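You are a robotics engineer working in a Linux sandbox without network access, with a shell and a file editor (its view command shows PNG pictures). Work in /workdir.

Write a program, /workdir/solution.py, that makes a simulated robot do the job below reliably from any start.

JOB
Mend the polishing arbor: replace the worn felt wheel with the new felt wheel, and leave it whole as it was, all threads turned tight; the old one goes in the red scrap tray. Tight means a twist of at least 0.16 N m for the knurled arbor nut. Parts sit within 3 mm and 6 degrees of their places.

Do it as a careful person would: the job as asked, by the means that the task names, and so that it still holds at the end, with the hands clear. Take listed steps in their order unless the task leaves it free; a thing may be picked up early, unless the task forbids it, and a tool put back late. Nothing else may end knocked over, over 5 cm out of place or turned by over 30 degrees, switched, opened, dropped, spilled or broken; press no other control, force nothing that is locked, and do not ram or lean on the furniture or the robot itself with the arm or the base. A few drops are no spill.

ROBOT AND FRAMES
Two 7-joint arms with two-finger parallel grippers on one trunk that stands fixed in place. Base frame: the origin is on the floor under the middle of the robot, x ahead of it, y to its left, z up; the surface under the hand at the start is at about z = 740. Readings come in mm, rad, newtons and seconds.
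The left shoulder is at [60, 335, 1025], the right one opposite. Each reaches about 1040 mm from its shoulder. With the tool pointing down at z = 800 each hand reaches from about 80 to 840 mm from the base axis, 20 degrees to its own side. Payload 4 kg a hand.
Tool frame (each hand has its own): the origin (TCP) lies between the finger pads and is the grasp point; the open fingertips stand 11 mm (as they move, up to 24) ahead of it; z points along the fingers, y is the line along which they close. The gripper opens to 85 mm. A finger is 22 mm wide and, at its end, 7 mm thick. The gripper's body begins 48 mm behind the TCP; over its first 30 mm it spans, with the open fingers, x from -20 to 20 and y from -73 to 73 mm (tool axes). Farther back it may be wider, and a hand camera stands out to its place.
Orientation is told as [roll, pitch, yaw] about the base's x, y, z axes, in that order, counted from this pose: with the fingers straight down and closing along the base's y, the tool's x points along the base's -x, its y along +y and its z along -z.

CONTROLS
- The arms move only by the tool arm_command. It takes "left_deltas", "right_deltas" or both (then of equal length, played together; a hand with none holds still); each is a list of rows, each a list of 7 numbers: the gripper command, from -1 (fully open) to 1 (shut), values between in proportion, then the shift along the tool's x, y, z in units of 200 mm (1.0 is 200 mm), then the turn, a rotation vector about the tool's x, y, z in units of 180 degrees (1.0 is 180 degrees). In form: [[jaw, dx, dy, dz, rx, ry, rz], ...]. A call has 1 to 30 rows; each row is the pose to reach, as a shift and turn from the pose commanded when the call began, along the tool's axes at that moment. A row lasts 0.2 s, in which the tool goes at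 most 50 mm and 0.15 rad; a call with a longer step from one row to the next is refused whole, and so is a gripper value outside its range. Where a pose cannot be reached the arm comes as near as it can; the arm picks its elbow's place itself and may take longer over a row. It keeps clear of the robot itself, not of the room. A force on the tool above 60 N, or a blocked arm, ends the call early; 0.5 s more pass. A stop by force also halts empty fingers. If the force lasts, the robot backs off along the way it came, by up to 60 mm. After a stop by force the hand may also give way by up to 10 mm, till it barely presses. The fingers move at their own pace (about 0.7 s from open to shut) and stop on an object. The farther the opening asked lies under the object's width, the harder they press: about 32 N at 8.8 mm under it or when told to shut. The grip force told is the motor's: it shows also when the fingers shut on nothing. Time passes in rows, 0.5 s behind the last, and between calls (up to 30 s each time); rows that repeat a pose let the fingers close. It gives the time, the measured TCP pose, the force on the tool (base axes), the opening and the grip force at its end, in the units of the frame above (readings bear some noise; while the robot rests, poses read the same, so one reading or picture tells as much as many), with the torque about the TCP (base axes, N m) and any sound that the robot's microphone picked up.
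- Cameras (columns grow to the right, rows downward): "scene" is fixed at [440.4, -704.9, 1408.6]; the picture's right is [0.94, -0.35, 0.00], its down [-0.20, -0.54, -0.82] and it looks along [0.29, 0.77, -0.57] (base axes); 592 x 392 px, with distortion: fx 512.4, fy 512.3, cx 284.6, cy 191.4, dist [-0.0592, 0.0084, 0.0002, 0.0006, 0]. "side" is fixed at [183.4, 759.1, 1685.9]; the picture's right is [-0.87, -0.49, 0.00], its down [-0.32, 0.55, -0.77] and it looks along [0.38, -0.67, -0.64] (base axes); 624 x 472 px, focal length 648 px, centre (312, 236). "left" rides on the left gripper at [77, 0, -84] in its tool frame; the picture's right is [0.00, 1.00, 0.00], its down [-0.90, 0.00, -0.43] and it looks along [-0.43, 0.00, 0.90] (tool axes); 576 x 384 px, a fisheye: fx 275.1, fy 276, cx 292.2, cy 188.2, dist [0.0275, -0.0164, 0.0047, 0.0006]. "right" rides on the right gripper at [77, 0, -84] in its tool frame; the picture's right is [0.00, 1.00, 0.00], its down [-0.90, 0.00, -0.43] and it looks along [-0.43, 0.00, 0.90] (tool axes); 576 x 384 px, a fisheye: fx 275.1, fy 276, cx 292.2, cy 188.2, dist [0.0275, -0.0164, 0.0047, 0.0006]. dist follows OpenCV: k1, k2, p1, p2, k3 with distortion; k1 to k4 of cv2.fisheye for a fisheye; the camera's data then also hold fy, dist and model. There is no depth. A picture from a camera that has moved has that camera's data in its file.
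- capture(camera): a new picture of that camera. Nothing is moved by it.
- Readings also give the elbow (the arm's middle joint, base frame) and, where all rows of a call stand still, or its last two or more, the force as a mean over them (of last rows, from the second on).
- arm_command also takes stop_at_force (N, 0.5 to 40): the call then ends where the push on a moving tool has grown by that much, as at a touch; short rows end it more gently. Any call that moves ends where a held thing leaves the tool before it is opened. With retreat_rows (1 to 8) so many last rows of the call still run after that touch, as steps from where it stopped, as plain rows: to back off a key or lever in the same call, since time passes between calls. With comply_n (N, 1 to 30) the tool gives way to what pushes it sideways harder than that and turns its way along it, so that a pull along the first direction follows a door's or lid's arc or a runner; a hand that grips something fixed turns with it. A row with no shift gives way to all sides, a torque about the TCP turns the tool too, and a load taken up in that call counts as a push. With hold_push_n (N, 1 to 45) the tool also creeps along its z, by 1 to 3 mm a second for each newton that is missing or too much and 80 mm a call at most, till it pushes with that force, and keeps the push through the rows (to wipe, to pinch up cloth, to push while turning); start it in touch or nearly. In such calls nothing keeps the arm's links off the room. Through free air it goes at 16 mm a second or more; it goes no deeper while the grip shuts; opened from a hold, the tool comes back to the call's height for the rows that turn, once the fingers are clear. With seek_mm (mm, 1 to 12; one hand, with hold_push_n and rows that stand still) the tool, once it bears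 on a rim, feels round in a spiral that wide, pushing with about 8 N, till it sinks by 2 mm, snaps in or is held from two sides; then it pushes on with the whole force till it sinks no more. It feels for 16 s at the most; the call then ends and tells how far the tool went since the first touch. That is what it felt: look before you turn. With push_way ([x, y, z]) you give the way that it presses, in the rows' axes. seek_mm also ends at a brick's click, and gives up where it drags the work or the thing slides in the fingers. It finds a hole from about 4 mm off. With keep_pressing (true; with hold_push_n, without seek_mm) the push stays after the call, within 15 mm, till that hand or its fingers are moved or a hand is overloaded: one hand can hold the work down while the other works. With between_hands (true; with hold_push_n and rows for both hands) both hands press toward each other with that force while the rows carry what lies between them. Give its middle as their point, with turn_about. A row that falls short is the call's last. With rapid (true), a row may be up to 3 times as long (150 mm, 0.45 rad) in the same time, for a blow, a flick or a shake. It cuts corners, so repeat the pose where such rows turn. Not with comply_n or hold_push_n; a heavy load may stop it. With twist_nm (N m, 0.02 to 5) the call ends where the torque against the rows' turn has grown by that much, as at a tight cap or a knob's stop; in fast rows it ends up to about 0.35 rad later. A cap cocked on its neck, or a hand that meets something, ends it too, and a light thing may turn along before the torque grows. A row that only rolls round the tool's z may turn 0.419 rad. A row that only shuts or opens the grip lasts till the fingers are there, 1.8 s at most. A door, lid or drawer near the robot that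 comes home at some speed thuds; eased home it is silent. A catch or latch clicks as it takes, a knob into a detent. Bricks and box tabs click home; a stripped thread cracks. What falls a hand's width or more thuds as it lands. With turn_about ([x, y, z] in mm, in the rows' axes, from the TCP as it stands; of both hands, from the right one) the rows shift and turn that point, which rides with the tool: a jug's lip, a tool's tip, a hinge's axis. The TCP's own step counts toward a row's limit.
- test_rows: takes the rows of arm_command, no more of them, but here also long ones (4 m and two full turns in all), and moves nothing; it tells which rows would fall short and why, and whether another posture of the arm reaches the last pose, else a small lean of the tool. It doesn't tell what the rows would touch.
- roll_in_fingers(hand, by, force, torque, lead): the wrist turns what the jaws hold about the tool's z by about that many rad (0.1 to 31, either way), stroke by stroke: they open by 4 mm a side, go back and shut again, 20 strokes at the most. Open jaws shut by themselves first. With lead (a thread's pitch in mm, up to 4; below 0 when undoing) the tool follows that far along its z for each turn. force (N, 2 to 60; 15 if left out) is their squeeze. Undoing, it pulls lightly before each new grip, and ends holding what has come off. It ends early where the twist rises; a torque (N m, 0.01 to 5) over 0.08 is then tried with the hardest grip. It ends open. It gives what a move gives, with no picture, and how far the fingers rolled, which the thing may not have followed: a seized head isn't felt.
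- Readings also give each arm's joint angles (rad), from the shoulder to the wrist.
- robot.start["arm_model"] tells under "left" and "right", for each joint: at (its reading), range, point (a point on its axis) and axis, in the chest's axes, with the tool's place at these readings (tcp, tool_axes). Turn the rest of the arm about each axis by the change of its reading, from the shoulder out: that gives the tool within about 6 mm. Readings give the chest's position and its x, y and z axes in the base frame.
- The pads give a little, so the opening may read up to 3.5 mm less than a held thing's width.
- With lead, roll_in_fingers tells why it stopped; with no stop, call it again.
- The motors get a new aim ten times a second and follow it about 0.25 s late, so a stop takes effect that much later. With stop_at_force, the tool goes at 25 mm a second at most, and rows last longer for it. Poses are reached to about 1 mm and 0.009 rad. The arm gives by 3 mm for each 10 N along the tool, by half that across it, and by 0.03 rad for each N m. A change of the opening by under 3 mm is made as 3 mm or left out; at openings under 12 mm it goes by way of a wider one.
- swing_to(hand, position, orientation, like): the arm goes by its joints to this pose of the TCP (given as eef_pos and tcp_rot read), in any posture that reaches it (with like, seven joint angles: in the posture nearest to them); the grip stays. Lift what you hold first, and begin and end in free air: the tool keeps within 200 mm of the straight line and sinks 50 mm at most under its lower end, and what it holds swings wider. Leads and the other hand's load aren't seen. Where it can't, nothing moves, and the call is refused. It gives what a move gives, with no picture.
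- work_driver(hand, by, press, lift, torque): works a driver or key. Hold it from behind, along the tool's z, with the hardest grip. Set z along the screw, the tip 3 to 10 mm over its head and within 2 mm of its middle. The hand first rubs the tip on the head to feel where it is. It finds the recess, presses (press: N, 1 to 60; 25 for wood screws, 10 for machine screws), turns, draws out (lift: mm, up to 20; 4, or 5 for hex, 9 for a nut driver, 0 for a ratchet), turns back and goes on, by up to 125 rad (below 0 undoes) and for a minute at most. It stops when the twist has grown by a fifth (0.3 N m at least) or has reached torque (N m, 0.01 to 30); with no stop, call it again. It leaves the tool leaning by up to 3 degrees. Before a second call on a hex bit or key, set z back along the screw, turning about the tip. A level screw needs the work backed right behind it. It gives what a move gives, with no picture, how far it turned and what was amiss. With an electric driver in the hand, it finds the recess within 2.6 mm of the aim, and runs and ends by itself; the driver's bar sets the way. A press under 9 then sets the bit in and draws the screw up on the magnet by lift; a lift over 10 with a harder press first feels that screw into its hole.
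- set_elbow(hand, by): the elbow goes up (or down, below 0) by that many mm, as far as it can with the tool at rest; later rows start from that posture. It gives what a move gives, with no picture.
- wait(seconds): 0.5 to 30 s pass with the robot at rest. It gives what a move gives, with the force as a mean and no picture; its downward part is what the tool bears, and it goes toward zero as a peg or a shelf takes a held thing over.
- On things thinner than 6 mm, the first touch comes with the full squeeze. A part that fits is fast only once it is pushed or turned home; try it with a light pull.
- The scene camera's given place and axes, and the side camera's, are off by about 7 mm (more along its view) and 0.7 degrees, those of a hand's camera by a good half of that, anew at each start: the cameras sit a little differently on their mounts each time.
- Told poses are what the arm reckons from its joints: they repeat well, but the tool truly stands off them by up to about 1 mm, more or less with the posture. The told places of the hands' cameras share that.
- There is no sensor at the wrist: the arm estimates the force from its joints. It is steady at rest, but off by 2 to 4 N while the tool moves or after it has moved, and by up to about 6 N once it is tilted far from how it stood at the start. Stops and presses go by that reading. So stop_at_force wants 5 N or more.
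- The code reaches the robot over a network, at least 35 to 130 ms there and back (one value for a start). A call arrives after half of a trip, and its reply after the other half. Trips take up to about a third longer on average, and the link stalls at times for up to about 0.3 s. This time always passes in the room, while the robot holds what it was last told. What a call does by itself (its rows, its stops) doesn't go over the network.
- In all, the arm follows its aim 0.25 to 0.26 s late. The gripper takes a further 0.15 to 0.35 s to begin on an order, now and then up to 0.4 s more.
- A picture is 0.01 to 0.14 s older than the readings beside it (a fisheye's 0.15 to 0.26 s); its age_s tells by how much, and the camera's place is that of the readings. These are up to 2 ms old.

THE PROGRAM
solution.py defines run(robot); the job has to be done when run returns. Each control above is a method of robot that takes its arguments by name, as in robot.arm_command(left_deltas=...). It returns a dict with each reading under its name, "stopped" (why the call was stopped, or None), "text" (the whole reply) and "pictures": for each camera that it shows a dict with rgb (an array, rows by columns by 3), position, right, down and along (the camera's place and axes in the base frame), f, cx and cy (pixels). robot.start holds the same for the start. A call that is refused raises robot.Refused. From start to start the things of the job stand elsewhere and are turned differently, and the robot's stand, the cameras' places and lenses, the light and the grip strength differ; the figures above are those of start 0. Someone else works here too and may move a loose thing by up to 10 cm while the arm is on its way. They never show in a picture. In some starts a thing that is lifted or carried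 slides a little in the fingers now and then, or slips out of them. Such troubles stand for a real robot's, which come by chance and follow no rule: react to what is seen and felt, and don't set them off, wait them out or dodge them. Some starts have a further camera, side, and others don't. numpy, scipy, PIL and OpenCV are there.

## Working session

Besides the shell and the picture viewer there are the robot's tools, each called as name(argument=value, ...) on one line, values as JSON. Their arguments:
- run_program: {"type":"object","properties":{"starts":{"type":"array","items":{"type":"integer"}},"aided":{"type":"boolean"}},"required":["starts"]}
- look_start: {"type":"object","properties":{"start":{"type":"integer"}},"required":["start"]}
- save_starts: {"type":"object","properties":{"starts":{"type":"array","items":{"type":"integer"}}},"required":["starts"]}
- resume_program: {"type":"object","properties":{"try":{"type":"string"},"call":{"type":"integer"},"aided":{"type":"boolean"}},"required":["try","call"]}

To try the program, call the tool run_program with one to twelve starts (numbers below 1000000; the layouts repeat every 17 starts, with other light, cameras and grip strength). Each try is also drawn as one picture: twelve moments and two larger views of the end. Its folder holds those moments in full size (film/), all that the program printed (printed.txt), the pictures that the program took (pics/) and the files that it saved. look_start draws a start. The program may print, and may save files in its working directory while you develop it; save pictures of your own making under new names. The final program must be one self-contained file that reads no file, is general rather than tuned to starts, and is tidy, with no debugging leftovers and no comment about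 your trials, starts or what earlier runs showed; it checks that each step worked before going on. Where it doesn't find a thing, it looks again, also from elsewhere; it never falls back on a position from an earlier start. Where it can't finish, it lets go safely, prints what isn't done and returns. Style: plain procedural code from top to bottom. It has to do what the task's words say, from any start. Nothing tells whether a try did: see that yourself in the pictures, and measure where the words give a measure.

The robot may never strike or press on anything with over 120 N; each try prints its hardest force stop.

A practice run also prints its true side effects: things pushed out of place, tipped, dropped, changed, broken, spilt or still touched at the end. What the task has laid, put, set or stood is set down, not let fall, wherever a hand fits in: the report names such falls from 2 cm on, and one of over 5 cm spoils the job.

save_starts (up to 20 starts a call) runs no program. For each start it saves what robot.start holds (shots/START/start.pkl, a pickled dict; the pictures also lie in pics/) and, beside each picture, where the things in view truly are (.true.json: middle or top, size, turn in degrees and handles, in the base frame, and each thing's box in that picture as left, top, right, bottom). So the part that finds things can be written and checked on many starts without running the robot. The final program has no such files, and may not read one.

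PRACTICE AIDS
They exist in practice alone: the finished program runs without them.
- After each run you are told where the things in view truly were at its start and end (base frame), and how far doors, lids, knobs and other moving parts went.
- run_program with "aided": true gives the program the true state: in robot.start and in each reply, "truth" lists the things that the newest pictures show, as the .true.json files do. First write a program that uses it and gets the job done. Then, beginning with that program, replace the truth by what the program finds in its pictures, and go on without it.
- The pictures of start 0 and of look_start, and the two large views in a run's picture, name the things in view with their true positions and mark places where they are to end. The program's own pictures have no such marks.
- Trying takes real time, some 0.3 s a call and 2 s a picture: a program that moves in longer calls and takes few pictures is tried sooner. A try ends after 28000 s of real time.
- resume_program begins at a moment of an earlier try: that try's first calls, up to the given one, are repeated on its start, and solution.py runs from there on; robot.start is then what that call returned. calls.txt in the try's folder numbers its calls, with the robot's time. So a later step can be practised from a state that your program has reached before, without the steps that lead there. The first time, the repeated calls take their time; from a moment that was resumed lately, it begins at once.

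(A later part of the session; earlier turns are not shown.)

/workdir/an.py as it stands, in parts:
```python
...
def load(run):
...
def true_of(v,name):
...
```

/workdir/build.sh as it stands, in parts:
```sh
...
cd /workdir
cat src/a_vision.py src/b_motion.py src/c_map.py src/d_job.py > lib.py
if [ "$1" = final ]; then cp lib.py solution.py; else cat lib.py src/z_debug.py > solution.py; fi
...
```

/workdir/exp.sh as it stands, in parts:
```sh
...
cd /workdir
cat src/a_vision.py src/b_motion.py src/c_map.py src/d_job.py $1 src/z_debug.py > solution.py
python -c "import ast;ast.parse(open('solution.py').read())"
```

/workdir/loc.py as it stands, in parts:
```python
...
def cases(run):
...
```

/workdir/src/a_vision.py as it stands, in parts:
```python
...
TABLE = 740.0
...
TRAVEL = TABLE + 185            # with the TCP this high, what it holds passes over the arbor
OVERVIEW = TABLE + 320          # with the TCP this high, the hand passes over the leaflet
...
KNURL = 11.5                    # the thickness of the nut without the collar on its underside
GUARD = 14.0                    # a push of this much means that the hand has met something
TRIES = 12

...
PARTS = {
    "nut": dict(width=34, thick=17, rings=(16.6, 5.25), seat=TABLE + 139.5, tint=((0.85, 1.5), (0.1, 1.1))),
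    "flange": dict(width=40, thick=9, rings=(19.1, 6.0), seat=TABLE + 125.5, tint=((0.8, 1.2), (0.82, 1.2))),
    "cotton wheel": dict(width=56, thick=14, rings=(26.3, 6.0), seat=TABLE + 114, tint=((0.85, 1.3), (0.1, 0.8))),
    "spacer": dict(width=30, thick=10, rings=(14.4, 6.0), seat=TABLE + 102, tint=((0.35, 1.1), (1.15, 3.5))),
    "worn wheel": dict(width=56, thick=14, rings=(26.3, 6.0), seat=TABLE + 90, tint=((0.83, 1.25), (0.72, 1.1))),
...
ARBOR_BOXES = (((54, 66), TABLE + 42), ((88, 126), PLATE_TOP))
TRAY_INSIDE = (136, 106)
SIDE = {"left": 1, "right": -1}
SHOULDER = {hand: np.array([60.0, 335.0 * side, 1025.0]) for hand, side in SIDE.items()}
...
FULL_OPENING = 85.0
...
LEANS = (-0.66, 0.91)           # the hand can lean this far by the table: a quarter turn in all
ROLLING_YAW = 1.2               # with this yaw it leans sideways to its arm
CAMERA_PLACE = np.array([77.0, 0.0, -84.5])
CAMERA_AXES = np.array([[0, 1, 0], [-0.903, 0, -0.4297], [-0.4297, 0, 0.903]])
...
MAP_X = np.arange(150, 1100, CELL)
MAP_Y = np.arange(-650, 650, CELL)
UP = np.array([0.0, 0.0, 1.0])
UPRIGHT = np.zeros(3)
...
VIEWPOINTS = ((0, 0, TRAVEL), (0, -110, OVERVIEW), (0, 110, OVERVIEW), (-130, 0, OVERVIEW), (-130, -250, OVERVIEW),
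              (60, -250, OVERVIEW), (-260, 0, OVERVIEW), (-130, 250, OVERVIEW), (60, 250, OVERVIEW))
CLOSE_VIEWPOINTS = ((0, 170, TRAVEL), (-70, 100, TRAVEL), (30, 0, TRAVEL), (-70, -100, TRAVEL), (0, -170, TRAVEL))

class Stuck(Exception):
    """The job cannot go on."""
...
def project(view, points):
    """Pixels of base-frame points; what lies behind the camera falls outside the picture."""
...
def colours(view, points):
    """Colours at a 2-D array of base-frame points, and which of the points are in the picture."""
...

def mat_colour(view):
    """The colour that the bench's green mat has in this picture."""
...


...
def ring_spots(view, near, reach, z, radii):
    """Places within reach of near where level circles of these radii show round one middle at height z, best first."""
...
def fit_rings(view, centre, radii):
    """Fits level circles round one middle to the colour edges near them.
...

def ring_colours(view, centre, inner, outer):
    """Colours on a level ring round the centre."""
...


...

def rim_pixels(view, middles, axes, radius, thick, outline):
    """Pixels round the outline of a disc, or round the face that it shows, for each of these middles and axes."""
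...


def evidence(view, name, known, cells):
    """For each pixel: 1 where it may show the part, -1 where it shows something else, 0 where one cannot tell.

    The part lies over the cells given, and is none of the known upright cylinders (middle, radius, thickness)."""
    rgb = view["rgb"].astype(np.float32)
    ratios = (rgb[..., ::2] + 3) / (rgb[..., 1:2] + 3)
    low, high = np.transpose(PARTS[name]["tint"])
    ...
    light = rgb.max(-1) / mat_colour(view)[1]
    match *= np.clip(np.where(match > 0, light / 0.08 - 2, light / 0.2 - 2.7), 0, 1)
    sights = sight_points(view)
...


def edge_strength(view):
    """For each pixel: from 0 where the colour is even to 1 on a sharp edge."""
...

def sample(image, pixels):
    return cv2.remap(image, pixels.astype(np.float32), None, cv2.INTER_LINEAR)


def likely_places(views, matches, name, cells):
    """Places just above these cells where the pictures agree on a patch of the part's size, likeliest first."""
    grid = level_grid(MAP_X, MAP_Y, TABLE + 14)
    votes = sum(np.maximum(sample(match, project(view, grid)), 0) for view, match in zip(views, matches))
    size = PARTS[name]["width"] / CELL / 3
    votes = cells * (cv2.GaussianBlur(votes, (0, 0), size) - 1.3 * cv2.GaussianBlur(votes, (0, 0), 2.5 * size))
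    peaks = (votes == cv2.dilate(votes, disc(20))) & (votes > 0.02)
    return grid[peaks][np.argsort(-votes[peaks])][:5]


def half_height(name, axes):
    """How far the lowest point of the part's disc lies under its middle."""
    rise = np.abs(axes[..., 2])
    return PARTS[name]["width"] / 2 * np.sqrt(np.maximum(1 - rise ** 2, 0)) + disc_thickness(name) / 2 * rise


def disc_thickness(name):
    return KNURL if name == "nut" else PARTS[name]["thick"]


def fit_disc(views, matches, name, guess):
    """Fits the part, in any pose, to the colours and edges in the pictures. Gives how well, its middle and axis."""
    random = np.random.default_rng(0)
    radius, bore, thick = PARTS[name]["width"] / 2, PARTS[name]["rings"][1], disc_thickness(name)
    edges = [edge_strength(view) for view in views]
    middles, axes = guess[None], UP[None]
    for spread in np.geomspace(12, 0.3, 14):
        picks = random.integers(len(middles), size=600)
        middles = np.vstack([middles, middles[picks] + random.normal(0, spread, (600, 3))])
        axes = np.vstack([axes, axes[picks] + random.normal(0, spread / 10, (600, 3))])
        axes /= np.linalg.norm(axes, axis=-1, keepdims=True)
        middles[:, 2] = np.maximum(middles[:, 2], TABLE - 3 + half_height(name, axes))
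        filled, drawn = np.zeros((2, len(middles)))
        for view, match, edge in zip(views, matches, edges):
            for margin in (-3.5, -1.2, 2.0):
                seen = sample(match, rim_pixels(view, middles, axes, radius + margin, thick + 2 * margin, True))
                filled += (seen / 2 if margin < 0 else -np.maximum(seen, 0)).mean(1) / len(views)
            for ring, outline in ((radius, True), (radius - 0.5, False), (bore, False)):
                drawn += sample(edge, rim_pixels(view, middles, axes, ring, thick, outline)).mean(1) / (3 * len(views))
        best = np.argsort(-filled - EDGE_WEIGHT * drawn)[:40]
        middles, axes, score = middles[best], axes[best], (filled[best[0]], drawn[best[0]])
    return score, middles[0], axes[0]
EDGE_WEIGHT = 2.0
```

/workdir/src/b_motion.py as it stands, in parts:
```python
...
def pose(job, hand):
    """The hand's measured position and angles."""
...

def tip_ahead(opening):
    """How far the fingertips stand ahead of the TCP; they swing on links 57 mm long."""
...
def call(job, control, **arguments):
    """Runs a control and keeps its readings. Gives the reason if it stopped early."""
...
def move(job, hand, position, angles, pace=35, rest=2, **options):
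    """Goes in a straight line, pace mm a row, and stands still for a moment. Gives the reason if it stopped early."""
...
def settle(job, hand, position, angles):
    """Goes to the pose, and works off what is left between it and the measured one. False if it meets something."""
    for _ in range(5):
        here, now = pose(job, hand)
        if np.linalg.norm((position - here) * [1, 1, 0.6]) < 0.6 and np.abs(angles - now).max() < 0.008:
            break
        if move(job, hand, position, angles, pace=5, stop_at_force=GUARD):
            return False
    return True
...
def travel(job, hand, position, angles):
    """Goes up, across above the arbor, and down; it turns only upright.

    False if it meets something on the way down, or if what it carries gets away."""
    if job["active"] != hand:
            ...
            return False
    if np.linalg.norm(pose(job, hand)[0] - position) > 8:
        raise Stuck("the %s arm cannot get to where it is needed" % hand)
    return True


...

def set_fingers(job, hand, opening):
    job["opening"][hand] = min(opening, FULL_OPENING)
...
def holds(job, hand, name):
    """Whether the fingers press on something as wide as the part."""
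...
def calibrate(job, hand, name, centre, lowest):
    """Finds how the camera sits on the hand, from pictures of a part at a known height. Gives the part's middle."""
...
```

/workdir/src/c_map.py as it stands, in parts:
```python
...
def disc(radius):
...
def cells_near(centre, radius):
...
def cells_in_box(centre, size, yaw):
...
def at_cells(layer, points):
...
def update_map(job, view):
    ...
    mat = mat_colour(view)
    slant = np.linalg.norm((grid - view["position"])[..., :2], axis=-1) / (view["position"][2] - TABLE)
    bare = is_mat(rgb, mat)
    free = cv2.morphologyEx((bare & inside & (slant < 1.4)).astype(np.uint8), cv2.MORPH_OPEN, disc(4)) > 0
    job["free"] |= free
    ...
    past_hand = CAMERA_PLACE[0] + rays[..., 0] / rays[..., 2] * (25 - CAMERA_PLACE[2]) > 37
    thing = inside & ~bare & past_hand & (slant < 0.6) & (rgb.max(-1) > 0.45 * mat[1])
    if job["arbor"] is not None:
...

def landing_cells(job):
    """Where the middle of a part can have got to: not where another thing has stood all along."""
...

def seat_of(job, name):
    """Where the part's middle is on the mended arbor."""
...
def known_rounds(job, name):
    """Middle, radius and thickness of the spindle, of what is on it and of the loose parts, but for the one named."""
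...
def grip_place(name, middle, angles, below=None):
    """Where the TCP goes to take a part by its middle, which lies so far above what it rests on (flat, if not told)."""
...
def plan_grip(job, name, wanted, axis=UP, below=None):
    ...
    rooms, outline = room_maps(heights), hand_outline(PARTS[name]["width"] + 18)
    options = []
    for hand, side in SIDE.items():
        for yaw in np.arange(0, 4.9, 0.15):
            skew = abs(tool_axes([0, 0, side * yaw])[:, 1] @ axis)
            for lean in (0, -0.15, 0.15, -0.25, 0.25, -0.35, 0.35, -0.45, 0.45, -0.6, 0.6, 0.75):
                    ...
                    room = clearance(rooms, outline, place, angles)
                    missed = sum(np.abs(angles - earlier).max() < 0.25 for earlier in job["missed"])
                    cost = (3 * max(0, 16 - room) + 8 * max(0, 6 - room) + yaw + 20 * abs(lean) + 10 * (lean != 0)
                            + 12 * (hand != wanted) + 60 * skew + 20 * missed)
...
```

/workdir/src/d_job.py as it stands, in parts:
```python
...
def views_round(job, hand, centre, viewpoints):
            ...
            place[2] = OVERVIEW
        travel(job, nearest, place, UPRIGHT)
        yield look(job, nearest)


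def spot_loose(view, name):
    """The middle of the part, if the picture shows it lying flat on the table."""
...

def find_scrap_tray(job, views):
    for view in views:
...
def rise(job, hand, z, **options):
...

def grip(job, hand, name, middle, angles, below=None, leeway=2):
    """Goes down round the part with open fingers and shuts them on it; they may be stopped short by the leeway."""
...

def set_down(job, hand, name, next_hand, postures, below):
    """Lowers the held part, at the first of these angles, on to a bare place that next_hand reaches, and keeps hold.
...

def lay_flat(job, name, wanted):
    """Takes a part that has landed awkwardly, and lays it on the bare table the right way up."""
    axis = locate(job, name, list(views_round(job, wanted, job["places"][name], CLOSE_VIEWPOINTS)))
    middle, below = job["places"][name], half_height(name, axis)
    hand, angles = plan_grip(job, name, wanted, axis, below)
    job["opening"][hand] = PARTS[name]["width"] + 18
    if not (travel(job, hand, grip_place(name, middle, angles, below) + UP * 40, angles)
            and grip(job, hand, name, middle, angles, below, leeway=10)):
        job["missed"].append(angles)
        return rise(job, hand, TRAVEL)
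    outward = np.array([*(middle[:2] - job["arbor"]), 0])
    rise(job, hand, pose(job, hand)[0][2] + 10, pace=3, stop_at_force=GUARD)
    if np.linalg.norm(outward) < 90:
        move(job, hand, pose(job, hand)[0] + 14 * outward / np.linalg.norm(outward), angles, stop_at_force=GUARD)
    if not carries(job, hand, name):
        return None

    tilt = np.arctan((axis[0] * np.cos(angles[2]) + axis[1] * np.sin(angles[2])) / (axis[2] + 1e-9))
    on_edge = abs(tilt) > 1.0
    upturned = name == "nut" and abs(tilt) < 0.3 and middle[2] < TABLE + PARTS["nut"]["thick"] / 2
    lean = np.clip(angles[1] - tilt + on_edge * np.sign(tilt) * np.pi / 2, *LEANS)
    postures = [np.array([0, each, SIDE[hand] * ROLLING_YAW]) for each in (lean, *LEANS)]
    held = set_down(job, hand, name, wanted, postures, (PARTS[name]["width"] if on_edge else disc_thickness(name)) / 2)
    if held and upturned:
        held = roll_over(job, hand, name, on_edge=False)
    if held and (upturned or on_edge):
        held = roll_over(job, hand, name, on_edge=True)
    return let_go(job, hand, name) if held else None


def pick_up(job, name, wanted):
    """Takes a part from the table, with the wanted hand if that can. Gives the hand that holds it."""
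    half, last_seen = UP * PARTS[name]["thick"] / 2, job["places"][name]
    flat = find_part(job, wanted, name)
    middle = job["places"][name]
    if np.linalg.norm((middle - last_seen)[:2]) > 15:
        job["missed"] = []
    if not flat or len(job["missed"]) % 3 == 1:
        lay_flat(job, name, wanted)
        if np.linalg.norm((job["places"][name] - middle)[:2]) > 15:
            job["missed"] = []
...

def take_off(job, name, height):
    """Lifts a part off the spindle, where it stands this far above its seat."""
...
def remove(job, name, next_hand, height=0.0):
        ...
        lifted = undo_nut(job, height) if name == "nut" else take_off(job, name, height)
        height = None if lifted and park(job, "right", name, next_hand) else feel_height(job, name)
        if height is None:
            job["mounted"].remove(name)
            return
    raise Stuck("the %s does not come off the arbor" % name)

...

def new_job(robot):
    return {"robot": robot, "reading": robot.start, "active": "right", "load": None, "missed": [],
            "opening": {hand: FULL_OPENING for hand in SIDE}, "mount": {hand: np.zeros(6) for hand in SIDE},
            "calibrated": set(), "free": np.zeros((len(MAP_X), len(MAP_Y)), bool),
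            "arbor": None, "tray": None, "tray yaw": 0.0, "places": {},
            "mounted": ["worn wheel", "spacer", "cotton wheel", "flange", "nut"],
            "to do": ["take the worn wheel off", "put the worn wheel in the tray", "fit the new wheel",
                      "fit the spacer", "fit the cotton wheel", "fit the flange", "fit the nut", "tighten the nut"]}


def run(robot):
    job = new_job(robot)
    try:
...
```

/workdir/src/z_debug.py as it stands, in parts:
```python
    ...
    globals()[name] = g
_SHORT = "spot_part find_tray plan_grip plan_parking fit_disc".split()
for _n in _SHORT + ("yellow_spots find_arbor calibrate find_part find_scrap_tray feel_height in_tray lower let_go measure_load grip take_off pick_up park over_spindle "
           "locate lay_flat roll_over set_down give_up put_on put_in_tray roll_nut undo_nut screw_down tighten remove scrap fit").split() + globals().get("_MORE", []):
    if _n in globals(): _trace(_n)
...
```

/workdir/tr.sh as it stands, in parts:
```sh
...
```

```bash
cd /workdir && python - <<'EOF'
p='src/a_vision.py'; s=open(p).read()
old=s[s.index('def ring_colours('):s.index('def rim_pixels(')]
new='''def sample(image, pixels):
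    return cv2.remap(image.astype(np.float32), pixels.astype(np.float32), None, cv2.INTER_LINEAR)


RIM_PIXELS

def tint_match(rgb, name):
    """From 1 for colours well within the part's tint to -1 for those well outside of it."""
    ratios = (rgb[..., ::2] + 3.0) / (rgb[..., 1:2] + 3.0)
    low, high = np.transpose(PARTS[name]["tint"])
    return np.clip(np.minimum(ratios - low, high - ratios).min(-1) / 0.08, -1, 1)


def looks_like(view, name, top):
    """Whether a level face round this middle has a dark bore, and the part's colour out to its rim and no farther."""
    (rim, bore), thick, mat = PARTS[name]["rings"], PARTS[name]["thick"], mat_colour(view)[1]
    hole, face, edge, beyond = (
        sample(view["rgb"], rim_pixels(view, top[None] - UP * thick / 2, UP[None], *ring))[0]
        for ring in ((bore - 3, thick, False), ((rim + bore) / 2, thick, False), (rim - 3, thick, False),
                     (PARTS[name]["width"] / 2 + 3, thick + 4, True)))
    within, outside = (np.mean((tint_match(rgb, name) > 0) & (rgb.max(-1) > 0.2 * mat)) for rgb in (edge, beyond))
    light = np.median(face[:, 1]) > min(1.17 * mat, 225)
    return (within - outside > 0.55 and np.median(hole.max(-1)) < 0.85 * np.median(face.max(-1))
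            and name != ("worn wheel" if light else "new wheel"))


def spot_parts(view, name, near, reach, z, by_colour=False):
    """Middles of faces like the part's top that lie level at height z within reach of near, likeliest first."""
    rim, bore = PARTS[name]["rings"]
    between = (rim + PARTS[name]["width"] / 2) / 2
    for guess in ring_spots(view, near, reach, z, (between, bore)):
        centre, radii, shown = fit_rings(view, guess, (between if by_colour else rim, bore))
        if (rim - 0.8 < radii[0] < PARTS[name]["width"] / 2 + 0.9 and -1.5 < radii[1] - bore < 0.7
                and shown.min() > 0.35 and shown.sum() > 1.2 and (not by_colour or looks_like(view, name, centre))):
            yield fit_rings(view, centre, [bore])[0] if shown[1] > 0.85 else centre


def spot_part(view, name, near, reach, z):
    return next(spot_parts(view, name, near, reach, z), None)


'''
rim=s[s.index('def rim_pixels('):s.index('def evidence(')]
s=s.replace(old,new.replace('RIM_PIXELS\n\n',rim)+'@@').replace('@@'+rim,'')
s=s.replace('''def sample(image, pixels):
    return cv2.remap(image, pixels.astype(np.float32), None, cv2.INTER_LINEAR)


''','')
old=s[s.index('    rgb = view["rgb"].astype(np.float32)\n    ratios'):s.index('    match *= np.clip(np.where')]
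new='''    match = tint_match(view["rgb"], name)
    light = view["rgb"].max(-1) / mat_colour(view)[1]
'''
s=s.replace(old,new)
s=s.replace('''        best = np.argsort(-filled - EDGE_WEIGHT * drawn)[:40]
        middles, axes, score = middles[best], axes[best], (filled[best[0]], drawn[best[0]])
    return score, middles[0], axes[0]
EDGE_WEIGHT = 2.0
''','''        best = np.argsort(-filled - 2 * drawn)[:40]
        middles, axes, filled = middles[best], axes[best], filled[best]
    return filled[0], middles[0], axes[0]
''')
s=s.replace('''    """Fits the part, in any pose, to the colours and edges in the pictures. Gives how well, its middle and axis."""''','''    """Fits the part, in any pose, to the colours and edges in the pictures.

    Gives how well its colour fills that outline and no more (1 at best), its middle and its axis."""''')
open(p,'w').write(s)
EOF
cat > l8.py <<'EOF'
from loc import *
import multiprocessing as mp
def one(run):
    V,_=load(run); out=[]
    for k,v in V.items():
        if v['tcp'][2]<900 or not v['truth'] or k<40: continue
        for name in PARTS:
            z=TABLE+PARTS[name]['thick']
            for c in spot_parts(v,name,v['tcp'],260,z,True):
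                m=c-UP*PARTS[name]['thick']/2
                T=[t for t in true_of(v,name) if np.linalg.norm(t-m)<15]
                near=min(v['truth'],key=lambda t:np.linalg.norm(project(v,np.array(t.get('centre',t.get('top')),float))-project(v,m)))
                out.append((run,k,name,bool(T),near['name'],m,np.linalg.norm((m-v['position'])[:2])/(v['position'][2]-z)))
    return out
if __name__=='__main__':
    with mp.Pool(2) as P:
        B=sum(P.map(one,sys.argv[2:],1),[])
    pickle.dump(B,open(sys.argv[1],'wb'))
    A=pickle.load(open('v/hits.pkl','rb'))
    for name in PARTS:
        Tk={(a[0],a[1]) for a in A if a[2]==name and a[3]}; Tp={(a[0],a[1]) for a in B if a[2]==name and a[3]}
        print(name,len(Tk),len(Tp),[(a[0],a[1],round(a[14],1),a[13]) for a in A if a[2]==name and a[3] and (a[0],a[1]) not in Tp and a[14]<0.7])
        for a in B:
            if a[2]==name and not a[3]: print('   F',a[0],a[1],a[4],a[5].round(),round(a[6],1))
EOF
OMP_NUM_THREADS=1 OPENBLAS_NUM_THREADS=1 timeout 575 python l8.py v/hits2.pkl 012_start0 012_start8 012_start12 013_start3 012_start7 012_start9 012_start10 012_start11 012_start14 012_start15 012_start16 013_start2 011_start1 011_start4 011_start5 011_start6
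```

```text
nut 416 416 []
   F 013_start3 402 arbor flange [ 705. -172.  748.] 0.6
   F 012_start10 222 worn felt wheel [742. 147. 748.] 1.0
   F 012_start16 161 arbor flange [ 542. -109.  748.] 1.1
   F 012_start16 165 arbor flange [ 541. -110.  748.] 0.9
   F 012_start16 175 arbor flange [ 541. -109.  748.] 0.9
   F 012_start16 260 cotton wheel [ 725. -337.  748.] 1.0
flange 315 313 [('013_start3', 454, np.float64(0.5), 27), ('013_start3', 463, np.float64(0.4), 27)]
   F 013_start3 467 worn felt wheel [744. 157. 744.] 1.1
   F 012_start7 146 knurled arbor nut [ 569. -113.  744.] 0.6
   F 012_start7 154 knurled arbor nut [ 569. -113.  744.] 0.6
cotton wheel 215 212 [('013_start2', 408, np.float64(0.7), 13)]
   F 013_start3 250 arbor spacer [ 930. -158.  747.] 1.3
   F 013_start3 573 arbor flange [ 931. -150.  747.] 1.3
   F 013_start3 658 knurled arbor nut [ 930. -150.  747.] 1.2
   F 012_start9 106 cotton wheel [ 844. -289.  747.] 1.2
   F 012_start14 134 arbor spacer [ 846. -335.  747.] 1.1
spacer 195 193 []
worn wheel 336 334 []
new wheel 153 152 []
```

```bash
cd /workdir && python - <<'EOF'
import pickle,glob,numpy as np,re
np.set_printoptions(precision=2,suppress=True,linewidth=200)
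for d in sorted(glob.glob('shots/*'),key=lambda x:int(x.split('/')[-1]))[:17]:
    s=pickle.load(open(d+'/start.pkl','rb')); print(d,np.array(s['left_joint angles']),np.array(s['right_joint angles']),np.array(s['left_eef_pos']).round(),np.array(s['right_eef_pos']).round())
print([j['range'] for j in s['arm_model']['left']['joints']] if 'joints' in s['arm_model']['left'] else s['arm_model']['left'].keys())
EOF
./tr.sh 012_start0 "^remove(flange" 45 1 | cut -c1-170
```

```text
shots/0 [ 0.03  0.38 -0.68  1.41  0.24  1.44  2.43] [-0.55  0.29 -1.19  1.41  0.27  1.62  2.53] [ 444.  123. 1068.] [ 407. -212. 1136.]
shots/1 [ 0.54  0.2  -0.17  1.29  0.04  1.66  2.43] [-0.76  0.46 -1.58  1.54  0.46  1.6   2.34] [ 367.   84. 1155.] [ 397. -233. 1109.]
shots/2 [ 0.29  0.34 -0.34  1.31  0.11  1.51  2.52] [-0.14  0.24 -0.7   1.32  0.15  1.64  2.61] [ 447.  109. 1093.] [ 420. -187. 1148.]
shots/3 [-0.15  0.24 -0.72  1.29  0.16  1.67  2.61] [-0.74  0.32 -1.43  1.36  0.32  1.72  2.52] [ 420.  187. 1157.] [ 395. -237. 1168.]
shots/4 [ 0.08  0.33 -0.59  1.24  0.18  1.63  2.51] [-0.71  0.6  -1.45  1.46  0.59  1.6   2.44] [ 439.  135. 1134.] [ 466. -282. 1079.]
shots/5 [ 2.27 -0.66  1.5   1.58  0.66  1.61  2.38] [ 0.11  0.32 -0.55  1.24  0.16  1.63  2.52] [ 456.  297. 1066.] [ 439. -135. 1136.]
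shots/6 [ 0.15  0.35 -0.54  1.24  0.17  1.6   2.48] [-0.42  0.2  -0.92  1.32  0.16  1.7   2.67] [ 444.  118. 1124.] [ 403. -222. 1171.]
shots/7 [ 0.14  0.35 -0.53  1.38  0.17  1.46  2.48] [-0.19  0.25 -0.78  1.3   0.18  1.66  2.59] [ 444.  120. 1078.] [ 420. -187. 1151.]
shots/8 [ 0.13  0.34 -0.53  1.33  0.17  1.52  2.5 ] [-0.58  0.54 -1.26  1.4   0.51  1.56  2.49] [ 442.  125. 1100.] [ 478. -259. 1081.]
shots/9 [ 0.47  0.11 -0.15  1.39  0.02  1.64  2.52] [-0.66  0.46 -1.19  1.5   0.43  1.46  2.61] [ 354.  127. 1156.] [ 463. -284. 1065.]
shots/10 [ 0.18  0.33 -0.47  1.27  0.15  1.57  2.51] [-0.21  0.31 -0.84  1.5   0.23  1.44  2.5 ] [ 443.  122. 1115.] [ 426. -172. 1076.]
shots/11 [ 0.17  0.33 -0.47  1.26  0.15  1.58  2.52] [-0.43  0.31 -1.06  1.54  0.27  1.45  2.5 ] [ 443.  124. 1120.] [ 415. -198. 1081.]
shots/12 [-0.02  0.33 -0.66  1.47  0.2   1.41  2.5 ] [-0.27  0.26 -0.87  1.34  0.19  1.63  2.58] [ 436.  147. 1067.] [ 418. -192. 1144.]
shots/13 [-0.12  0.16 -0.53  1.4   0.08  1.6   2.73] [ 0.2   0.37 -0.48  1.38  0.17  1.44  2.47] [ 408.  213. 1142.] [ 448. -107. 1067.]
shots/14 [ 0.01  0.33 -0.65  1.4   0.2   1.48  2.49] [-0.6   0.34 -1.26  1.54  0.32  1.5   2.47] [ 438.  140. 1087.] [ 407. -214. 1095.]
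shots/15 [-0.02  0.18 -0.46  1.29  0.08  1.69  2.71] [-0.39  0.33 -1.04  1.5   0.28  1.48  2.48] [ 413.  201. 1168.] [ 419. -189. 1088.]
shots/16 [-0.14  0.33 -0.81  1.42  0.23  1.5   2.48] [-0.78  0.47 -1.32  1.5   0.46  1.52  2.61] [ 431.  158. 1094.] [ 452. -302. 1080.]
dict_keys(['at', 'range', 'point', 'axis', 'slides', 'tcp', 'tool_axes'])
remove(flange, right)
  take_off(flange)
    #82 363s arm_ r [700.1, -99.2, 924.7] [0.0, 0.0, 0.003] F[1.0, -0.6, -0.1] Tz-0.11 o56.4 g0.0   
    #83 364s arm_ r [700.1, -100.9, 914.9] [-0.002, 0.0, 0.0] F[-0.2, -2.2, -1.2] Tz-0.04 o56.4 g0.1   
    grip(right, flange, [699.76, -100.1, 861.5], [0.0, 0.0, 0.0])
      #84 366s arm_ r [699.2, -99.6, 898.3] [-0.002, 0.0, 0.0] F[-1.4, -2.4, 0.4] Tz0.01 o56.4 g0.1   
      #85 367s arm_ r [700.4, -99.7, 899.2] [-0.002, 0.0, 0.0] F[-1.6, -0.2, -0.6] Tz-0.16 o56.4 g0.0   
      #86 368s arm_ r [699.4, -100.2, 898.6] [0.007, -0.003, 0.0] F[-1.1, 0.2, -0.7] Tz-0.04 o56.4 g0.0   
      #87 370s arm_ r [699.7, -100.1, 885.7] [0.002, 0.007, 0.0] F[0.3, -1.9, -1.9] Tz-0.01 o56.4 g0.1 {'stop_at_force': '8'}  
      #88 371s arm_ r [699.7, -100.0, 886.1] [0.002, 0.007, 0.0] F[-0.1, -1.1, -2.1] Tz-0.01 o39.9 g28.8   
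    -> True
    #89 373s arm_ r [699.9, -100.6, 919.8] [-0.002, 0.0, 0.0] F[-1.8, -0.1, -1.7] Tz-0.28 o39.9 g28.1   
  -> True
  park(right, flange, right)
    plan_parking(right, flange, right) -> [582.0, -170.0, 740.0]
    #90 374s arm_ r [699.9, -100.5, 924.4] [0.0, 0.0, 0.002] F[-1.8, 0.2, -3.5] Tz-0.16 o39.9 g28.8   
    #91 376s arm_ r [581.2, -169.5, 924.6] [-0.002, 0.0, 0.0] F[-0.3, 1.1, 0.2] Tz-0.02 o39.9 g28.3   
    #92 capture right arbor flange [582.0, -170.0, 904.0] t0 | knurled arbor nut [582.0, -42.0, 748.0] t0
    plan_parking(right, flange, right) -> [582.0, -170.0, 740.0]
    #93 378s arm_ r [582.4, -170.0, 786.4] [-0.002, 0.0, 0.0] F[0.0, 0.7, -0.1] Tz0.06 o39.9 g28.2   
    lower(right, [581.77, -169.8, 764.6], [-0.0, 0.0, 0.0])
      #94 381s arm_ r [581.8, -169.8, 765.6] [-0.002, 0.0, 0.0] F[-0.9, -2.4, -0.6] Tz-0.05 o39.9 g28.6 {'stop_at_force': '6'} STOP TOUCH9
    -> 1.00
    let_go(right, flange)
      #95 383s arm_ r [581.8, -169.8, 765.6] [-0.002, 0.0, 0.0] F[-0.7, -1.9, -0.9] Tz-0.05 o56.1 g0.0   
      #96 384s arm_ r [582.4, -170.0, 786.0] [-0.002, -0.002, 0.0] F[-0.3, -0.1, -2.4] Tz0.0 o56.4 g0.0   
      #97 386s arm_ r [581.7, -169.8, 923.5] [-0.002, 0.0, 0.0] F[-1.9, -0.9, -1.8] Tz-0.09 o56.1 g0.1   
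  -> True
remove(cotton wheel, right)
  take_off(cotton wheel)
    #98 388s arm_ r [700.7, -100.3, 926.2] [-0.002, 0.0, 0.0] F[-1.4, -0.6, -1.1] Tz-0.16 o71.9 g0.1   
    #99 390s arm_ r [699.0, -100.7, 915.4] [-0.002, 0.0, 0.0] F[-0.5, 0.3, -1.1] Tz-0.08 o71.9 g0.1   
    grip(right, cotton wheel, [699.76, -100.1, 847.0], [0.0, 0.0, 0.0])
      #100 391s arm_ r [700.6, -99.7, 886.5] [-0.002, 0.0, 0.0] F[0.5, -1.0, 1.6] Tz0.01 o71.9 g0.0   
      #101 392s arm_ r [699.7, -99.9, 886.6] [0.007, -0.002, 0.0] F[-0.5, 1.2, -1.8] Tz-0.24 o72.3 g0.1   
      #102 394s arm_ r [699.4, -100.7, 868.1] [0.0, 0.0, 0.002] F[-0.5, 2.0, 0.6] Tz0.01 o71.9 g0.0 {'stop_at_force': '8'}  
      #103 396s arm_ r [700.2, -99.3, 868.8] [0.0, 0.0, 0.002] F[-1.5, 1.8, -0.8] Tz0.03 o71.9 g0.1   
      #104 397s arm_ r [699.7, -100.2, 868.8] [0.0, 0.0, -0.009] F[-0.4, 0.6, -2.4] Tz-0.02 o71.9 g0.1   
      #105 398s arm_ r [699.7, -100.1, 868.7] [0.0, 0.0, 0.002] F[-0.4, -0.1, -0.4] Tz-0.05 o71.9 g0.1   
      #106 400s arm_ r [699.7, -100.1, 869.0] [0.0, 0.0, 0.002] F[-0.5, 0.3, 0.5] Tz-0.05 o56.1 g28.3   
    -> True
    #107 402s arm_ r [699.7, -100.4, 916.2] [0.0, 0.0, 0.002] F[-0.9, 0.2, -1.2] Tz0.04 o56.1 g27.9   
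  -> True
  park(right, cotton wheel, right)
    plan_parking(right, cotton wheel, right) -> [694.0, -250.0, 740.0]
```

```bash
cd /workdir && python - <<'EOF'
def sub(p,pairs):
    s=open(p).read()
    for old,new in pairs:
        if isinstance(old,tuple):
            a=s.index(old[0]); b=s.index(old[1],a) if old[1] else len(s); s=s[:a]+new+s[b:]
        else:
            assert s.count(old)==1,(p,old,s.count(old)); s=s.replace(old,new)
    open(p,'w').write(s)
sub('src/a_vision.py',[
('CAMERA_PLACE = ','POSTURE = [-0.3, 0.3, -0.9, 1.4, 0.25, 1.6, 2.5]      # joint angles that are far from their limits\nCAMERA_PLACE = '),
('CLOSE_VIEWPOINTS =','''WIDE_VIEWPOINTS = tuple((ahead, left, OVERVIEW) for ahead, left in (
    (150, -400), (-130, -400), (-130, -130), (-130, 130), (-130, 400), (150, 400)))
CLOSE_VIEWPOINTS ='''),
('def mat_colour(','''def slant(view, points):
    """How far the lines of sight to the points go sideways for each mm that they go down."""
    rays = points - view["position"]
    return np.linalg.norm(rays[..., :2], axis=-1) / -rays[..., 2]


def mat_colour('''),
('''    edges = [edge_strength(view) for view in views]
''','''    pictures = [(view, match, edge_strength(view)) for view, match in zip(views, matches)
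                if colours(view, guess[None, None])[1].all() and slant(view, guess) < 1.3]
    count = max(len(pictures), 3)
'''),
('for view, match, edge in zip(views, matches, edges):','for view, match, edge in pictures:'),
('.mean(1) / len(views)','.mean(1) / count'),('(3 * len(views))','(3 * count)'),
])
s=open('src/a_vision.py').read()+'''

def collar_is_up(views, middle):
    """Whether the nut's bore opens above the face of its knurl, which shows as a shift when seen at a slant."""
    heights = []
    for view in views:
        rim, bore = PARTS["nut"]["rings"]
        face, _, shown = fit_rings(view, middle + UP * KNURL / 2, [rim])
        away = (face - view["position"]) * [1, 1, 0] / (view["position"][2] - face[2])
        if shown[0] > 0.7 and np.linalg.norm(away) > 0.3:
            heights.append((fit_rings(view, face + 2.7 * away, [bore])[0] - face) @ away / (away @ away))
    return len(heights) > 0 and np.median(heights) > (PARTS["nut"]["thick"] - KNURL) / 2
'''
open('src/a_vision.py','w').write(s)

sub('src/b_motion.py',[
('def tip_ahead(','''def upward_force(job, hand):
    return job["reading"][hand + "_contact_force"][2]


def tip_ahead('''),
('''    for _ in range(5):
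        here, now = pose(job, hand)
        if np.linalg.norm((position''','''    idle = upward_force(job, hand)
    for _ in range(5):
        here, now = pose(job, hand)
        if np.linalg.norm((position'''),
('''        if move(job, hand, position, angles, pace=5, stop_at_force=GUARD):
''','''        if move(job, hand, position, angles, pace=5, stop_at_force=GUARD) or upward_force(job, hand) > idle + 7:
'''),
('''    False if it meets something on the way down, or if what it carries gets away."""''','''    False if it falls short, meets something on the way down, or if what it carries gets away."""'''),
('''    if np.linalg.norm(pose(job, hand)[0] - position) > 8:
        raise Stuck("the %s arm cannot get to where it is needed" % hand)
    return True
''','''        if np.linalg.norm(pose(job, hand)[0] - leg[0]) > 12:
            return False
    return True
'''),
('def set_fingers(','''def unfold(job, hand):
    """Swings the arm into its usual posture, if it stands in another one."""
    if np.abs(np.subtract(job["reading"][hand + "_joint angles"], POSTURE)).max() > 2:
        try:
            call(job, "swing_to", hand=hand, position=[400, 300 * SIDE[hand], OVERVIEW + 40], orientation=[0, 0, 0],
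                 like=POSTURE)
        except job["robot"].Refused:
            print("The %s arm stays in the posture that it has." % hand)


def set_fingers('''),
])

sub('src/c_map.py',[
('''    slant = np.linalg.norm((grid - view["position"])[..., :2], axis=-1) / (view["position"][2] - TABLE)
''','''    aside = slant(view, grid)
'''),('(slant < 1.4)','(aside < 1.4)'),('(slant < 0.6)','(aside < 0.6)'),
(('def landing_cells(','def seat_of('),'''def raised_cells(job, name, margin):
    """The arbor's base plate and, for the worn wheel, the tray, each with a margin."""
    cells = cells_in_box(job["arbor"], np.add(ARBOR_BOXES[1][0], 2 * margin), 0)
    if name == "worn wheel":
        cells |= cells_in_box(job["tray"], np.add(TRAY_INSIDE, 2 * margin + 14), job["tray yaw"])
    return cells


def landing_cells(job, name):
    """Where the part can have got to within reach: not where another thing has stood all along."""
    cells = job["once free"] | raised_cells(job, name, 15)
    cells &= cells_near(SHOULDER["left"], 850) | cells_near(SHOULDER["right"], 850)
    return cv2.erode(cells.astype(np.uint8), disc(4), borderValue=0) > 0


'''),
])

sub('src/d_job.py',[
('''    for hand, side in SIDE.items():
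        for ahead, outward in ((400''','''    for hand, side in SIDE.items():
        unfold(job, hand)
        for ahead, outward in ((400'''),
('''        travel(job, nearest, place, UPRIGHT)
''','''        job["opening"][nearest] = FULL_OPENING
        travel(job, nearest, place, UPRIGHT)
'''),
(('def spot_loose(','def find_scrap_tray('),'''def spot_loose(job, view, name):
    """The middle of the part, if the picture shows it lying flat on the table."""
    others = [middle for other, middle in job["places"].items() if other not in (name, *job["mounted"])]
    for top in spot_parts(view, name, view["tcp"], 260, TABLE + PARTS[name]["thick"], by_colour=True):
        if (all(np.linalg.norm((top - middle)[:2]) > 20 for middle in others)
                and (name not in job["places"] or at_cells(landing_cells(job, name), top))):
            return top - UP * PARTS[name]["thick"] / 2
    return None


def locate(job, name, views):
    """Finds a part in any pose, by its outline in several pictures. Notes its middle, and gives its axis."""
    for other in sorted(set(job["places"]) - {name} - set(job["mounted"])):
        seen = [middle for middle in (spot_loose(job, view, other) for view in views[:3]) if middle is not None]
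        if seen:
            job["places"][other] = seen[0]
    known, cells = known_rounds(job, name) + [(np.array([*job["arbor"], TABLE + 26]), 34, 26)], landing_cells(job, name)
    matches = [evidence(view, name, known, cells) for view in views]
    fits = [fit_disc(views, matches, name, guess) for guess in likely_places(views, matches, name, cells)]
    fits = [fit for fit in fits if fit[0] > 0.22 and at_cells(cells, fit[1])]
    if not fits:
        return None
    _, job["places"][name], axis = max(fits, key=lambda fit: fit[0])
    return axis


def find_part(job, hand, name):
    """Looks for a loose part, near and far, and notes its middle. True if it seems to lie flat on the table."""
    views = []
    for centre, viewpoints in ((job["places"].get(name, job["arbor"]), VIEWPOINTS), ((450, 0), WIDE_VIEWPOINTS)):
        for view in views_round(job, hand, centre, viewpoints):
            middle = spot_loose(job, view, name)
            if middle is not None:
                job["places"][name] = middle
                job["once free"] |= cells_near(middle, PARTS[name]["width"] / 2 + 10)
                return not at_cells(raised_cells(job, name, PARTS[name]["width"] / 2), middle)
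            views.append(view)
        if locate(job, name, views) is not None:
            return False
    raise Stuck("the %s is nowhere to be seen" % name)


'''),
(('def grip(','def set_down('),'''def reach_round(job, hand, name, place, angles, leeway):
    """Goes down round the part with open fingers. Where their tips bear on something, they ease off it."""
    if not settle(job, hand, place + UP * (PARTS[name]["thick"] + 4), angles):
        return False
    idle = upward_force(job, hand)
    if not move(job, hand, place, angles, pace=5, stop_at_force=8) and settle(job, hand, place, angles):
        return True
    height = pose(job, hand)[0][2]
    rise(job, hand, height + 1 + GIVE * max(upward_force(job, hand) - idle, 0))
    return height < place[2] + leeway


def grip(job, hand, name, middle, angles, below=None, leeway=2):
    """Takes hold of the part; the fingers may be stopped short of their depth by the leeway."""
    if not reach_round(job, hand, name, grip_place(name, middle, angles, below), angles, leeway):
        rise(job, hand, TRAVEL)
        return False
    set_fingers(job, hand, PARTS[name]["width"] - 10)
    if not holds(job, hand, name):
        let_go(job, hand, name)
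        return False
    note_load(job, hand, name, middle)
    return True


'''),
(('def lay_flat(','def take_off('),'''def lay_flat(job, name, wanted):
    """Takes a part that has landed awkwardly, and lays it on the bare table the right way up."""
    views = list(views_round(job, wanted, job["places"][name], CLOSE_VIEWPOINTS))
    axis = locate(job, name, views)
    if axis is None:
        return
    middle, below = job["places"][name], half_height(name, axis)
    hand, angles = plan_grip(job, name, wanted, axis, below)
    job["opening"][hand] = PARTS[name]["width"] + 18
    if not (travel(job, hand, grip_place(name, middle, angles, below) + UP * 40, angles)
            and grip(job, hand, name, middle, angles, below, leeway=10)):
        job["missed"].append((middle, angles))
        rise(job, hand, TRAVEL)
        return
    outward = np.array([*(middle[:2] - job["arbor"]), 0])
    rise(job, hand, pose(job, hand)[0][2] + 10, pace=3, stop_at_force=GUARD)
    if np.linalg.norm(outward) < 90:
        move(job, hand, pose(job, hand)[0] + 14 * outward / np.linalg.norm(outward), angles, stop_at_force=GUARD)

    tilt = np.arctan((axis[0] * np.cos(angles[2]) + axis[1] * np.sin(angles[2])) / (axis[2] + 1e-9))
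    on_edge = abs(tilt) > 1.0
    upturned = name == "nut" and abs(tilt) < 0.5 and collar_is_up(views, middle)
    lean = np.clip(angles[1] - tilt + on_edge * np.sign(tilt) * np.pi / 2, *LEANS)
    postures = [np.array([0, each, SIDE[hand] * ROLLING_YAW]) for each in (lean, *LEANS * (on_edge or upturned))]
    height = PARTS[name]["width"] if on_edge else disc_thickness(name)
    held = carries(job, hand, name) and set_down(job, hand, name, hand, postures, height / 2)
    if held and upturned:
        held = roll_over(job, hand, name, on_edge=False)
    if held and (upturned or on_edge):
        held = roll_over(job, hand, name, on_edge=True)
    if held:
        let_go(job, hand, name)


def pick_up(job, name, wanted):
    """Takes a part from the table, with the wanted hand if that can. Gives the hand that holds it."""
    flat = find_part(job, wanted, name)
    middle, half = job["places"][name], UP * PARTS[name]["thick"] / 2
    doubted, job["doubted"] = job["doubted"], None
    if not flat or (doubted is not None and np.linalg.norm((middle - doubted)[:2]) < 15):
        lay_flat(job, name, wanted)
        return None
    hand, angles = plan_grip(job, name, wanted)
    if hand not in job["calibrated"]:
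        travel(job, hand, [*middle[:2], TRAVEL], UPRIGHT)
        if calibrate(job, hand, name, middle + half, TRAVEL) is None:
            job["doubted"] = middle
        return None
    job["opening"][hand] = PARTS[name]["width"] + 18
    arrived = travel(job, hand, grip_place(name, middle, angles) + UP * 45, angles)
    top = spot_part(look(job, hand), name, middle, 10, TABLE + PARTS[name]["thick"]) if arrived else None
    if top is None or not grip(job, hand, name, top - half, angles):
        job["doubted"] = middle
        job["missed"].append((middle, angles))
        rise(job, hand, TRAVEL)
        return None
    shift, rim = measure_load(job, hand)
    if shift is not None:
        note_load(job, hand, name, top - half + shift)
        job["load"]["rim"] = rim
    rise(job, hand, TABLE + 60, pace=10)
    return hand if carries(job, hand, name) else None


'''),
('''        height = None if lifted and park(job, "right", name, next_hand) else feel_height(job, name)
        if height is None:
            job["mounted"].remove(name)
            return
''','''        parked = lifted and park(job, "right", name, next_hand)
        height = None if parked else feel_height(job, name)
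        if height is None:
            job["mounted"].remove(name)
            if not parked:
                find_part(job, "right", name)
            return
'''),
(('def new_job(','def run('),'''def new_job(robot):
    """What is known as the work goes on."""
    return {"robot": robot, "reading": robot.start, "active": "right", "load": None, "missed": [], "doubted": None,
            "opening": {hand: FULL_OPENING for hand in SIDE}, "mount": {hand: np.zeros(6) for hand in SIDE},
            "calibrated": set(), "arbor": None, "tray": None, "tray yaw": 0.0, "places": {},
            "free": np.zeros((len(MAP_X), len(MAP_Y)), bool), "once free": np.zeros((len(MAP_X), len(MAP_Y)), bool),
            "mounted": ["worn wheel", "spacer", "cotton wheel", "flange", "nut"],
            "to do": ["take the worn wheel off", "put the worn wheel in the tray", "fit the new wheel",
                      "fit the spacer", "fit the cotton wheel", "fit the flange", "fit the nut", "tighten the nut"]}


'''),
])
sub('src/c_map.py',[
('''                    missed = sum(np.abs(angles - earlier).max() < 0.25 for earlier in job["missed"])
''','''                    missed = sum(np.abs(angles - earlier).max() < 0.25 for earlier in failed)
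'''),
('''    options = []
''','''    failed = [angles for place, angles in job["missed"] if np.linalg.norm((place - middle)[:2]) < 15]
    options = []
'''),
])
sub('src/a_vision.py',[('TRIES = 12','GIVE = 0.3                      # the arm gives by this many mm for each newton along the tool\nTRIES = 12')])
EOF
sed -i 's/spot_part find_tray/spot_part spot_loose collar_is_up find_tray/; s/"locate lay_flat/"unfold locate lay_flat/' src/z_debug.py
cat > l4.py <<'EOF'
from loc import *
import multiprocessing as mp
C=pickle.load(open('v/cases.pkl','rb'))
def one(c):
    r,i,name,views,job,T=c
    job['once free']=job['bare']
    t0=time.time(); F=[]
    global fit_disc
    fd=fit_disc
    def g(*a): f=fd(*a); F.append(f); return f
    G=locate.__globals__; G['fit_disc']=g
    flat=[spot_loose(job,v,name) is not None for v in views]
    ax=locate(job,name,views); G['fit_disc']=fd; fit_disc=fd
    F.sort(key=lambda f:-f[0]); cells=landing_cells(job,name)
    s='%s %2d %-12s flat%d/%d T%s | %s '%(r[9:],i,name,sum(flat),len(views),None if T is None else (np.round(T[0]).astype(int).tolist(),T[1]),'none' if ax is None else '')
    for f in F[:2]:
        s+='%.2f %s t%d%s; '%(f[0],f[1].round().astype(int).tolist(),np.degrees(np.arccos(abs(f[2][2]))),'' if at_cells(cells,f[1]) else ' X')
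    if name=='nut' and ax is not None: s+=' collar %s'%collar_is_up(views,job['places'][name])
    return s+' %.0fs'%(time.time()-t0)
if __name__=='__main__':
    sel=[c for c in C if not (c[0]=='013_start0' and c[1]>0) and not (c[0]=='013_start15' and c[1] in (4,5,10,11,12)) and not (c[0]=='013_start6' and c[1]>2)]
    with mp.Pool(2) as P:
        for s in P.imap(one,sel): print(s,flush=True)
EOF
./build.sh && OMP_NUM_THREADS=1 OPENBLAS_NUM_THREADS=1 python l4.py | cut -c1-150
```

```text
1351 solution.py
0  0 spacer       flat0/5 T([739, 31, 755], 90) |  0.71 [739, 31, 756] t87; 0.36 [582, 151, 761] t52 X;  5s
1  0 worn wheel   flat3/5 T([595, -181, 753], 166) |  0.60 [596, -180, 751] t14; 0.00 [854, 258, 754] t0;  5s
1  1 new wheel    flat0/9 TNone |  0.53 [642, -184, 768] t87; 0.05 [777, -12, 773] t58;  12s
1  2 new wheel    flat0/5 TNone |  0.25 [643, -187, 766] t83; 0.24 [776, 6, 763] t50;  5s
1  3 new wheel    flat0/9 TNone |  0.62 [639, -185, 768] t87; 0.37 [818, 215, 783] t89;  12s
1  4 new wheel    flat0/5 TNone |  0.70 [640, -186, 768] t88; 0.20 [787, 213, 766] t79;  6s
2  0 worn wheel   flat0/9 T([623, -183, 768], 90) |  0.30 [623, -180, 766] t82; -0.01 [824, -373, 779] t87 X;  10s
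2  1 worn wheel   flat0/5 T([623, -183, 768], 90) |  0.46 [623, -182, 767] t88; 0.00 [850, 154, 754] t0;  6s
2  2 worn wheel   flat4/5 T([599, -183, 757], 180) |  0.46 [599, -183, 754] t5; 0.16 [777, -289, 765] t59;  6s
2  3 spacer       flat0/9 T([462, 110, 755], 90) |  0.62 [464, 111, 755] t84; -0.03 [753, 294, 753] t72 X;  8s
2  4 spacer       flat0/5 T([462, 110, 755], 90) |  0.65 [463, 111, 755] t89; 0.00 [770, 266, 754] t0;  5s
2  5 cotton wheel flat3/5 T([593, -22, 753], 13) |  0.93 [594, -22, 753] t14; 0.00 [872, -406, 754] t0;  5s
3  0 worn wheel   flat2/5 T([638, -53, 753], 167) |  0.64 [640, -54, 751] t8; 0.16 [784, -392, 773] t89;  7s
3  1 cotton wheel flat0/9 T([605, -130, 768], 90) |  0.76 [606, -130, 767] t89;  8s
3  2 cotton wheel flat0/5 T([605, -130, 768], 90) |  0.79 [606, -130, 768] t89;  5s
3  3 flange       flat1/5 T([705, -169, 753], 27) |  0.58 [706, -170, 752] t30; -0.03 [858, -206, 764] t48;  7s
3  4 flange       flat1/5 T([705, -169, 753], 27) |  0.57 [705, -170, 753] t31; 0.00 [867, -173, 755] t45;  7s
3  5 flange       flat0/5 T([717, -225, 760], 90) |  0.26 [720, -224, 757] t81; 0.00 [867, -128, 755] t47;  7s
3  6 nut          flat1/5 T([638, -100, 748], 180) |  0.86 [638, -101, 748] t1; 0.00 [860, -436, 754] t0;  collar True 5s
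4  0 worn wheel   flat1/5 T([598, -15, 759], 26) |  0.45 [600, -15, 760] t29; 0.26 [755, -342, 772] t88;  7s
6  0 new wheel    flat0/5 TNone |  0.86 [613, -88, 757] t2; 0.12 [834, -307, 766] t89;  7s
6  1 spacer       flat0/9 TNone | none -0.01 [589, 249, 756] t52 X;  8s
6  2 spacer       flat0/5 TNone | none 0.01 [590, 239, 760] t56 X; -0.01 [588, 242, 762] t56 X;  6s
7  0 new wheel    flat2/5 TNone |  0.81 [717, -175, 754] t16; -0.00 [903, -246, 765] t61 X;  8s
7  1 spacer       flat0/9 TNone | none -0.01 [786, 317, 762] t39 X;  8s
8  0 worn wheel   flat3/5 T([582, -44, 754], 165) |  0.55 [583, -44, 753] t14; 0.21 [673, 100, 764] t54;  6s
8  1 spacer       flat0/9 T([473, -158, 755], 90) |  0.64 [472, -158, 755] t88; 0.00 [594, 236, 755] t87 X;  10s
8  2 spacer       flat0/5 T([473, -158, 755], 90) |  0.74 [471, -158, 756] t89; 0.03 [550, 241, 757] t52;  6s
8  3 nut          flat0/5 T([-3792, -2181, 17], 90) | none 0.00 [870, -444, 754] t0; 0.00 [882, -352, 754] t0;  5s
8  4 nut          flat0/9 T([-3792, -2181, 17], 90) | none 0.00 [874, -442, 754] t0; -0.00 [737, 93, 757] t87 X;  9s
8  5 nut          flat0/5 T([-3792, -2181, 17], 90) |  0.25 [838, 287, 756] t62; 0.09 [862, 302, 755] t89;  collar False 6s
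12  0 worn wheel   flat0/9 T([-181, -110, 53], 0) | none 0.07 [836, -282, 773] t87 X; 0.06 [847, 125, 799] t89 X;  10s
12  1 worn wheel   flat0/5 T([-181, -110, 53], 0) | none 0.00 [778, 24, 754] t0; 0.00 [778, -68, 754] t0;  5s
12  2 worn wheel   flat0/9 T([-181, -110, 53], 0) | none 0.10 [827, 268, 767] t87; 0.06 [850, -279, 784] t86 X;  9s
13  0 spacer       flat0/9 T([835, 115, 755], 90) | none 0.13 [834, 115, 757] t87;  8s
13  1 spacer       flat0/5 T([835, 115, 755], 90) |  0.29 [830, 121, 760] t48; -0.00 [753, 394, 755] t61 X;  6s
15  0 worn wheel   flat3/5 T([618, -59, 756], 20) |  0.31 [617, -59, 751] t14; 0.05 [668, 184, 765] t61;  6s
15  1 worn wheel   flat5/5 T([509, -7, 747], 180) |  0.40 [506, -7, 744] t0; 0.00 [848, -278, 754] t0;  5s
15  2 worn wheel   flat5/5 T([453, 6, 747], 180) |  0.48 [450, 5, 744] t0; 0.30 [663, 191, 762] t46;  7s
15  3 flange       flat3/5 TNone |  0.69 [644, -118, 749] t17; 0.13 [851, -338, 760] t85;  6s
15  6 flange       flat2/5 TNone |  0.68 [651, -108, 752] t33; 0.06 [801, -201, 789] t89;  6s
15  7 nut          flat2/5 TNone |  0.58 [559, -46, 744] t4; -0.00 [706, -41, 791] t55;  collar False 7s
15  8 nut          flat1/5 TNone |  0.87 [550, -29, 749] t13; 0.21 [679, -106, 773] t85;  collar True 5s
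15  9 nut          flat1/5 TNone |  0.87 [549, -25, 749] t13; 0.00 [815, -74, 754] t37;  collar True 5s
15 13 nut          flat1/5 TNone |  0.87 [545, -41, 748] t12; 0.28 [717, 47, 770] t86;  collar True 5s
15 14 nut          flat1/5 TNone |  0.88 [550, -43, 748] t11; 0.00 [814, 292, 754] t0;  collar True 5s
```

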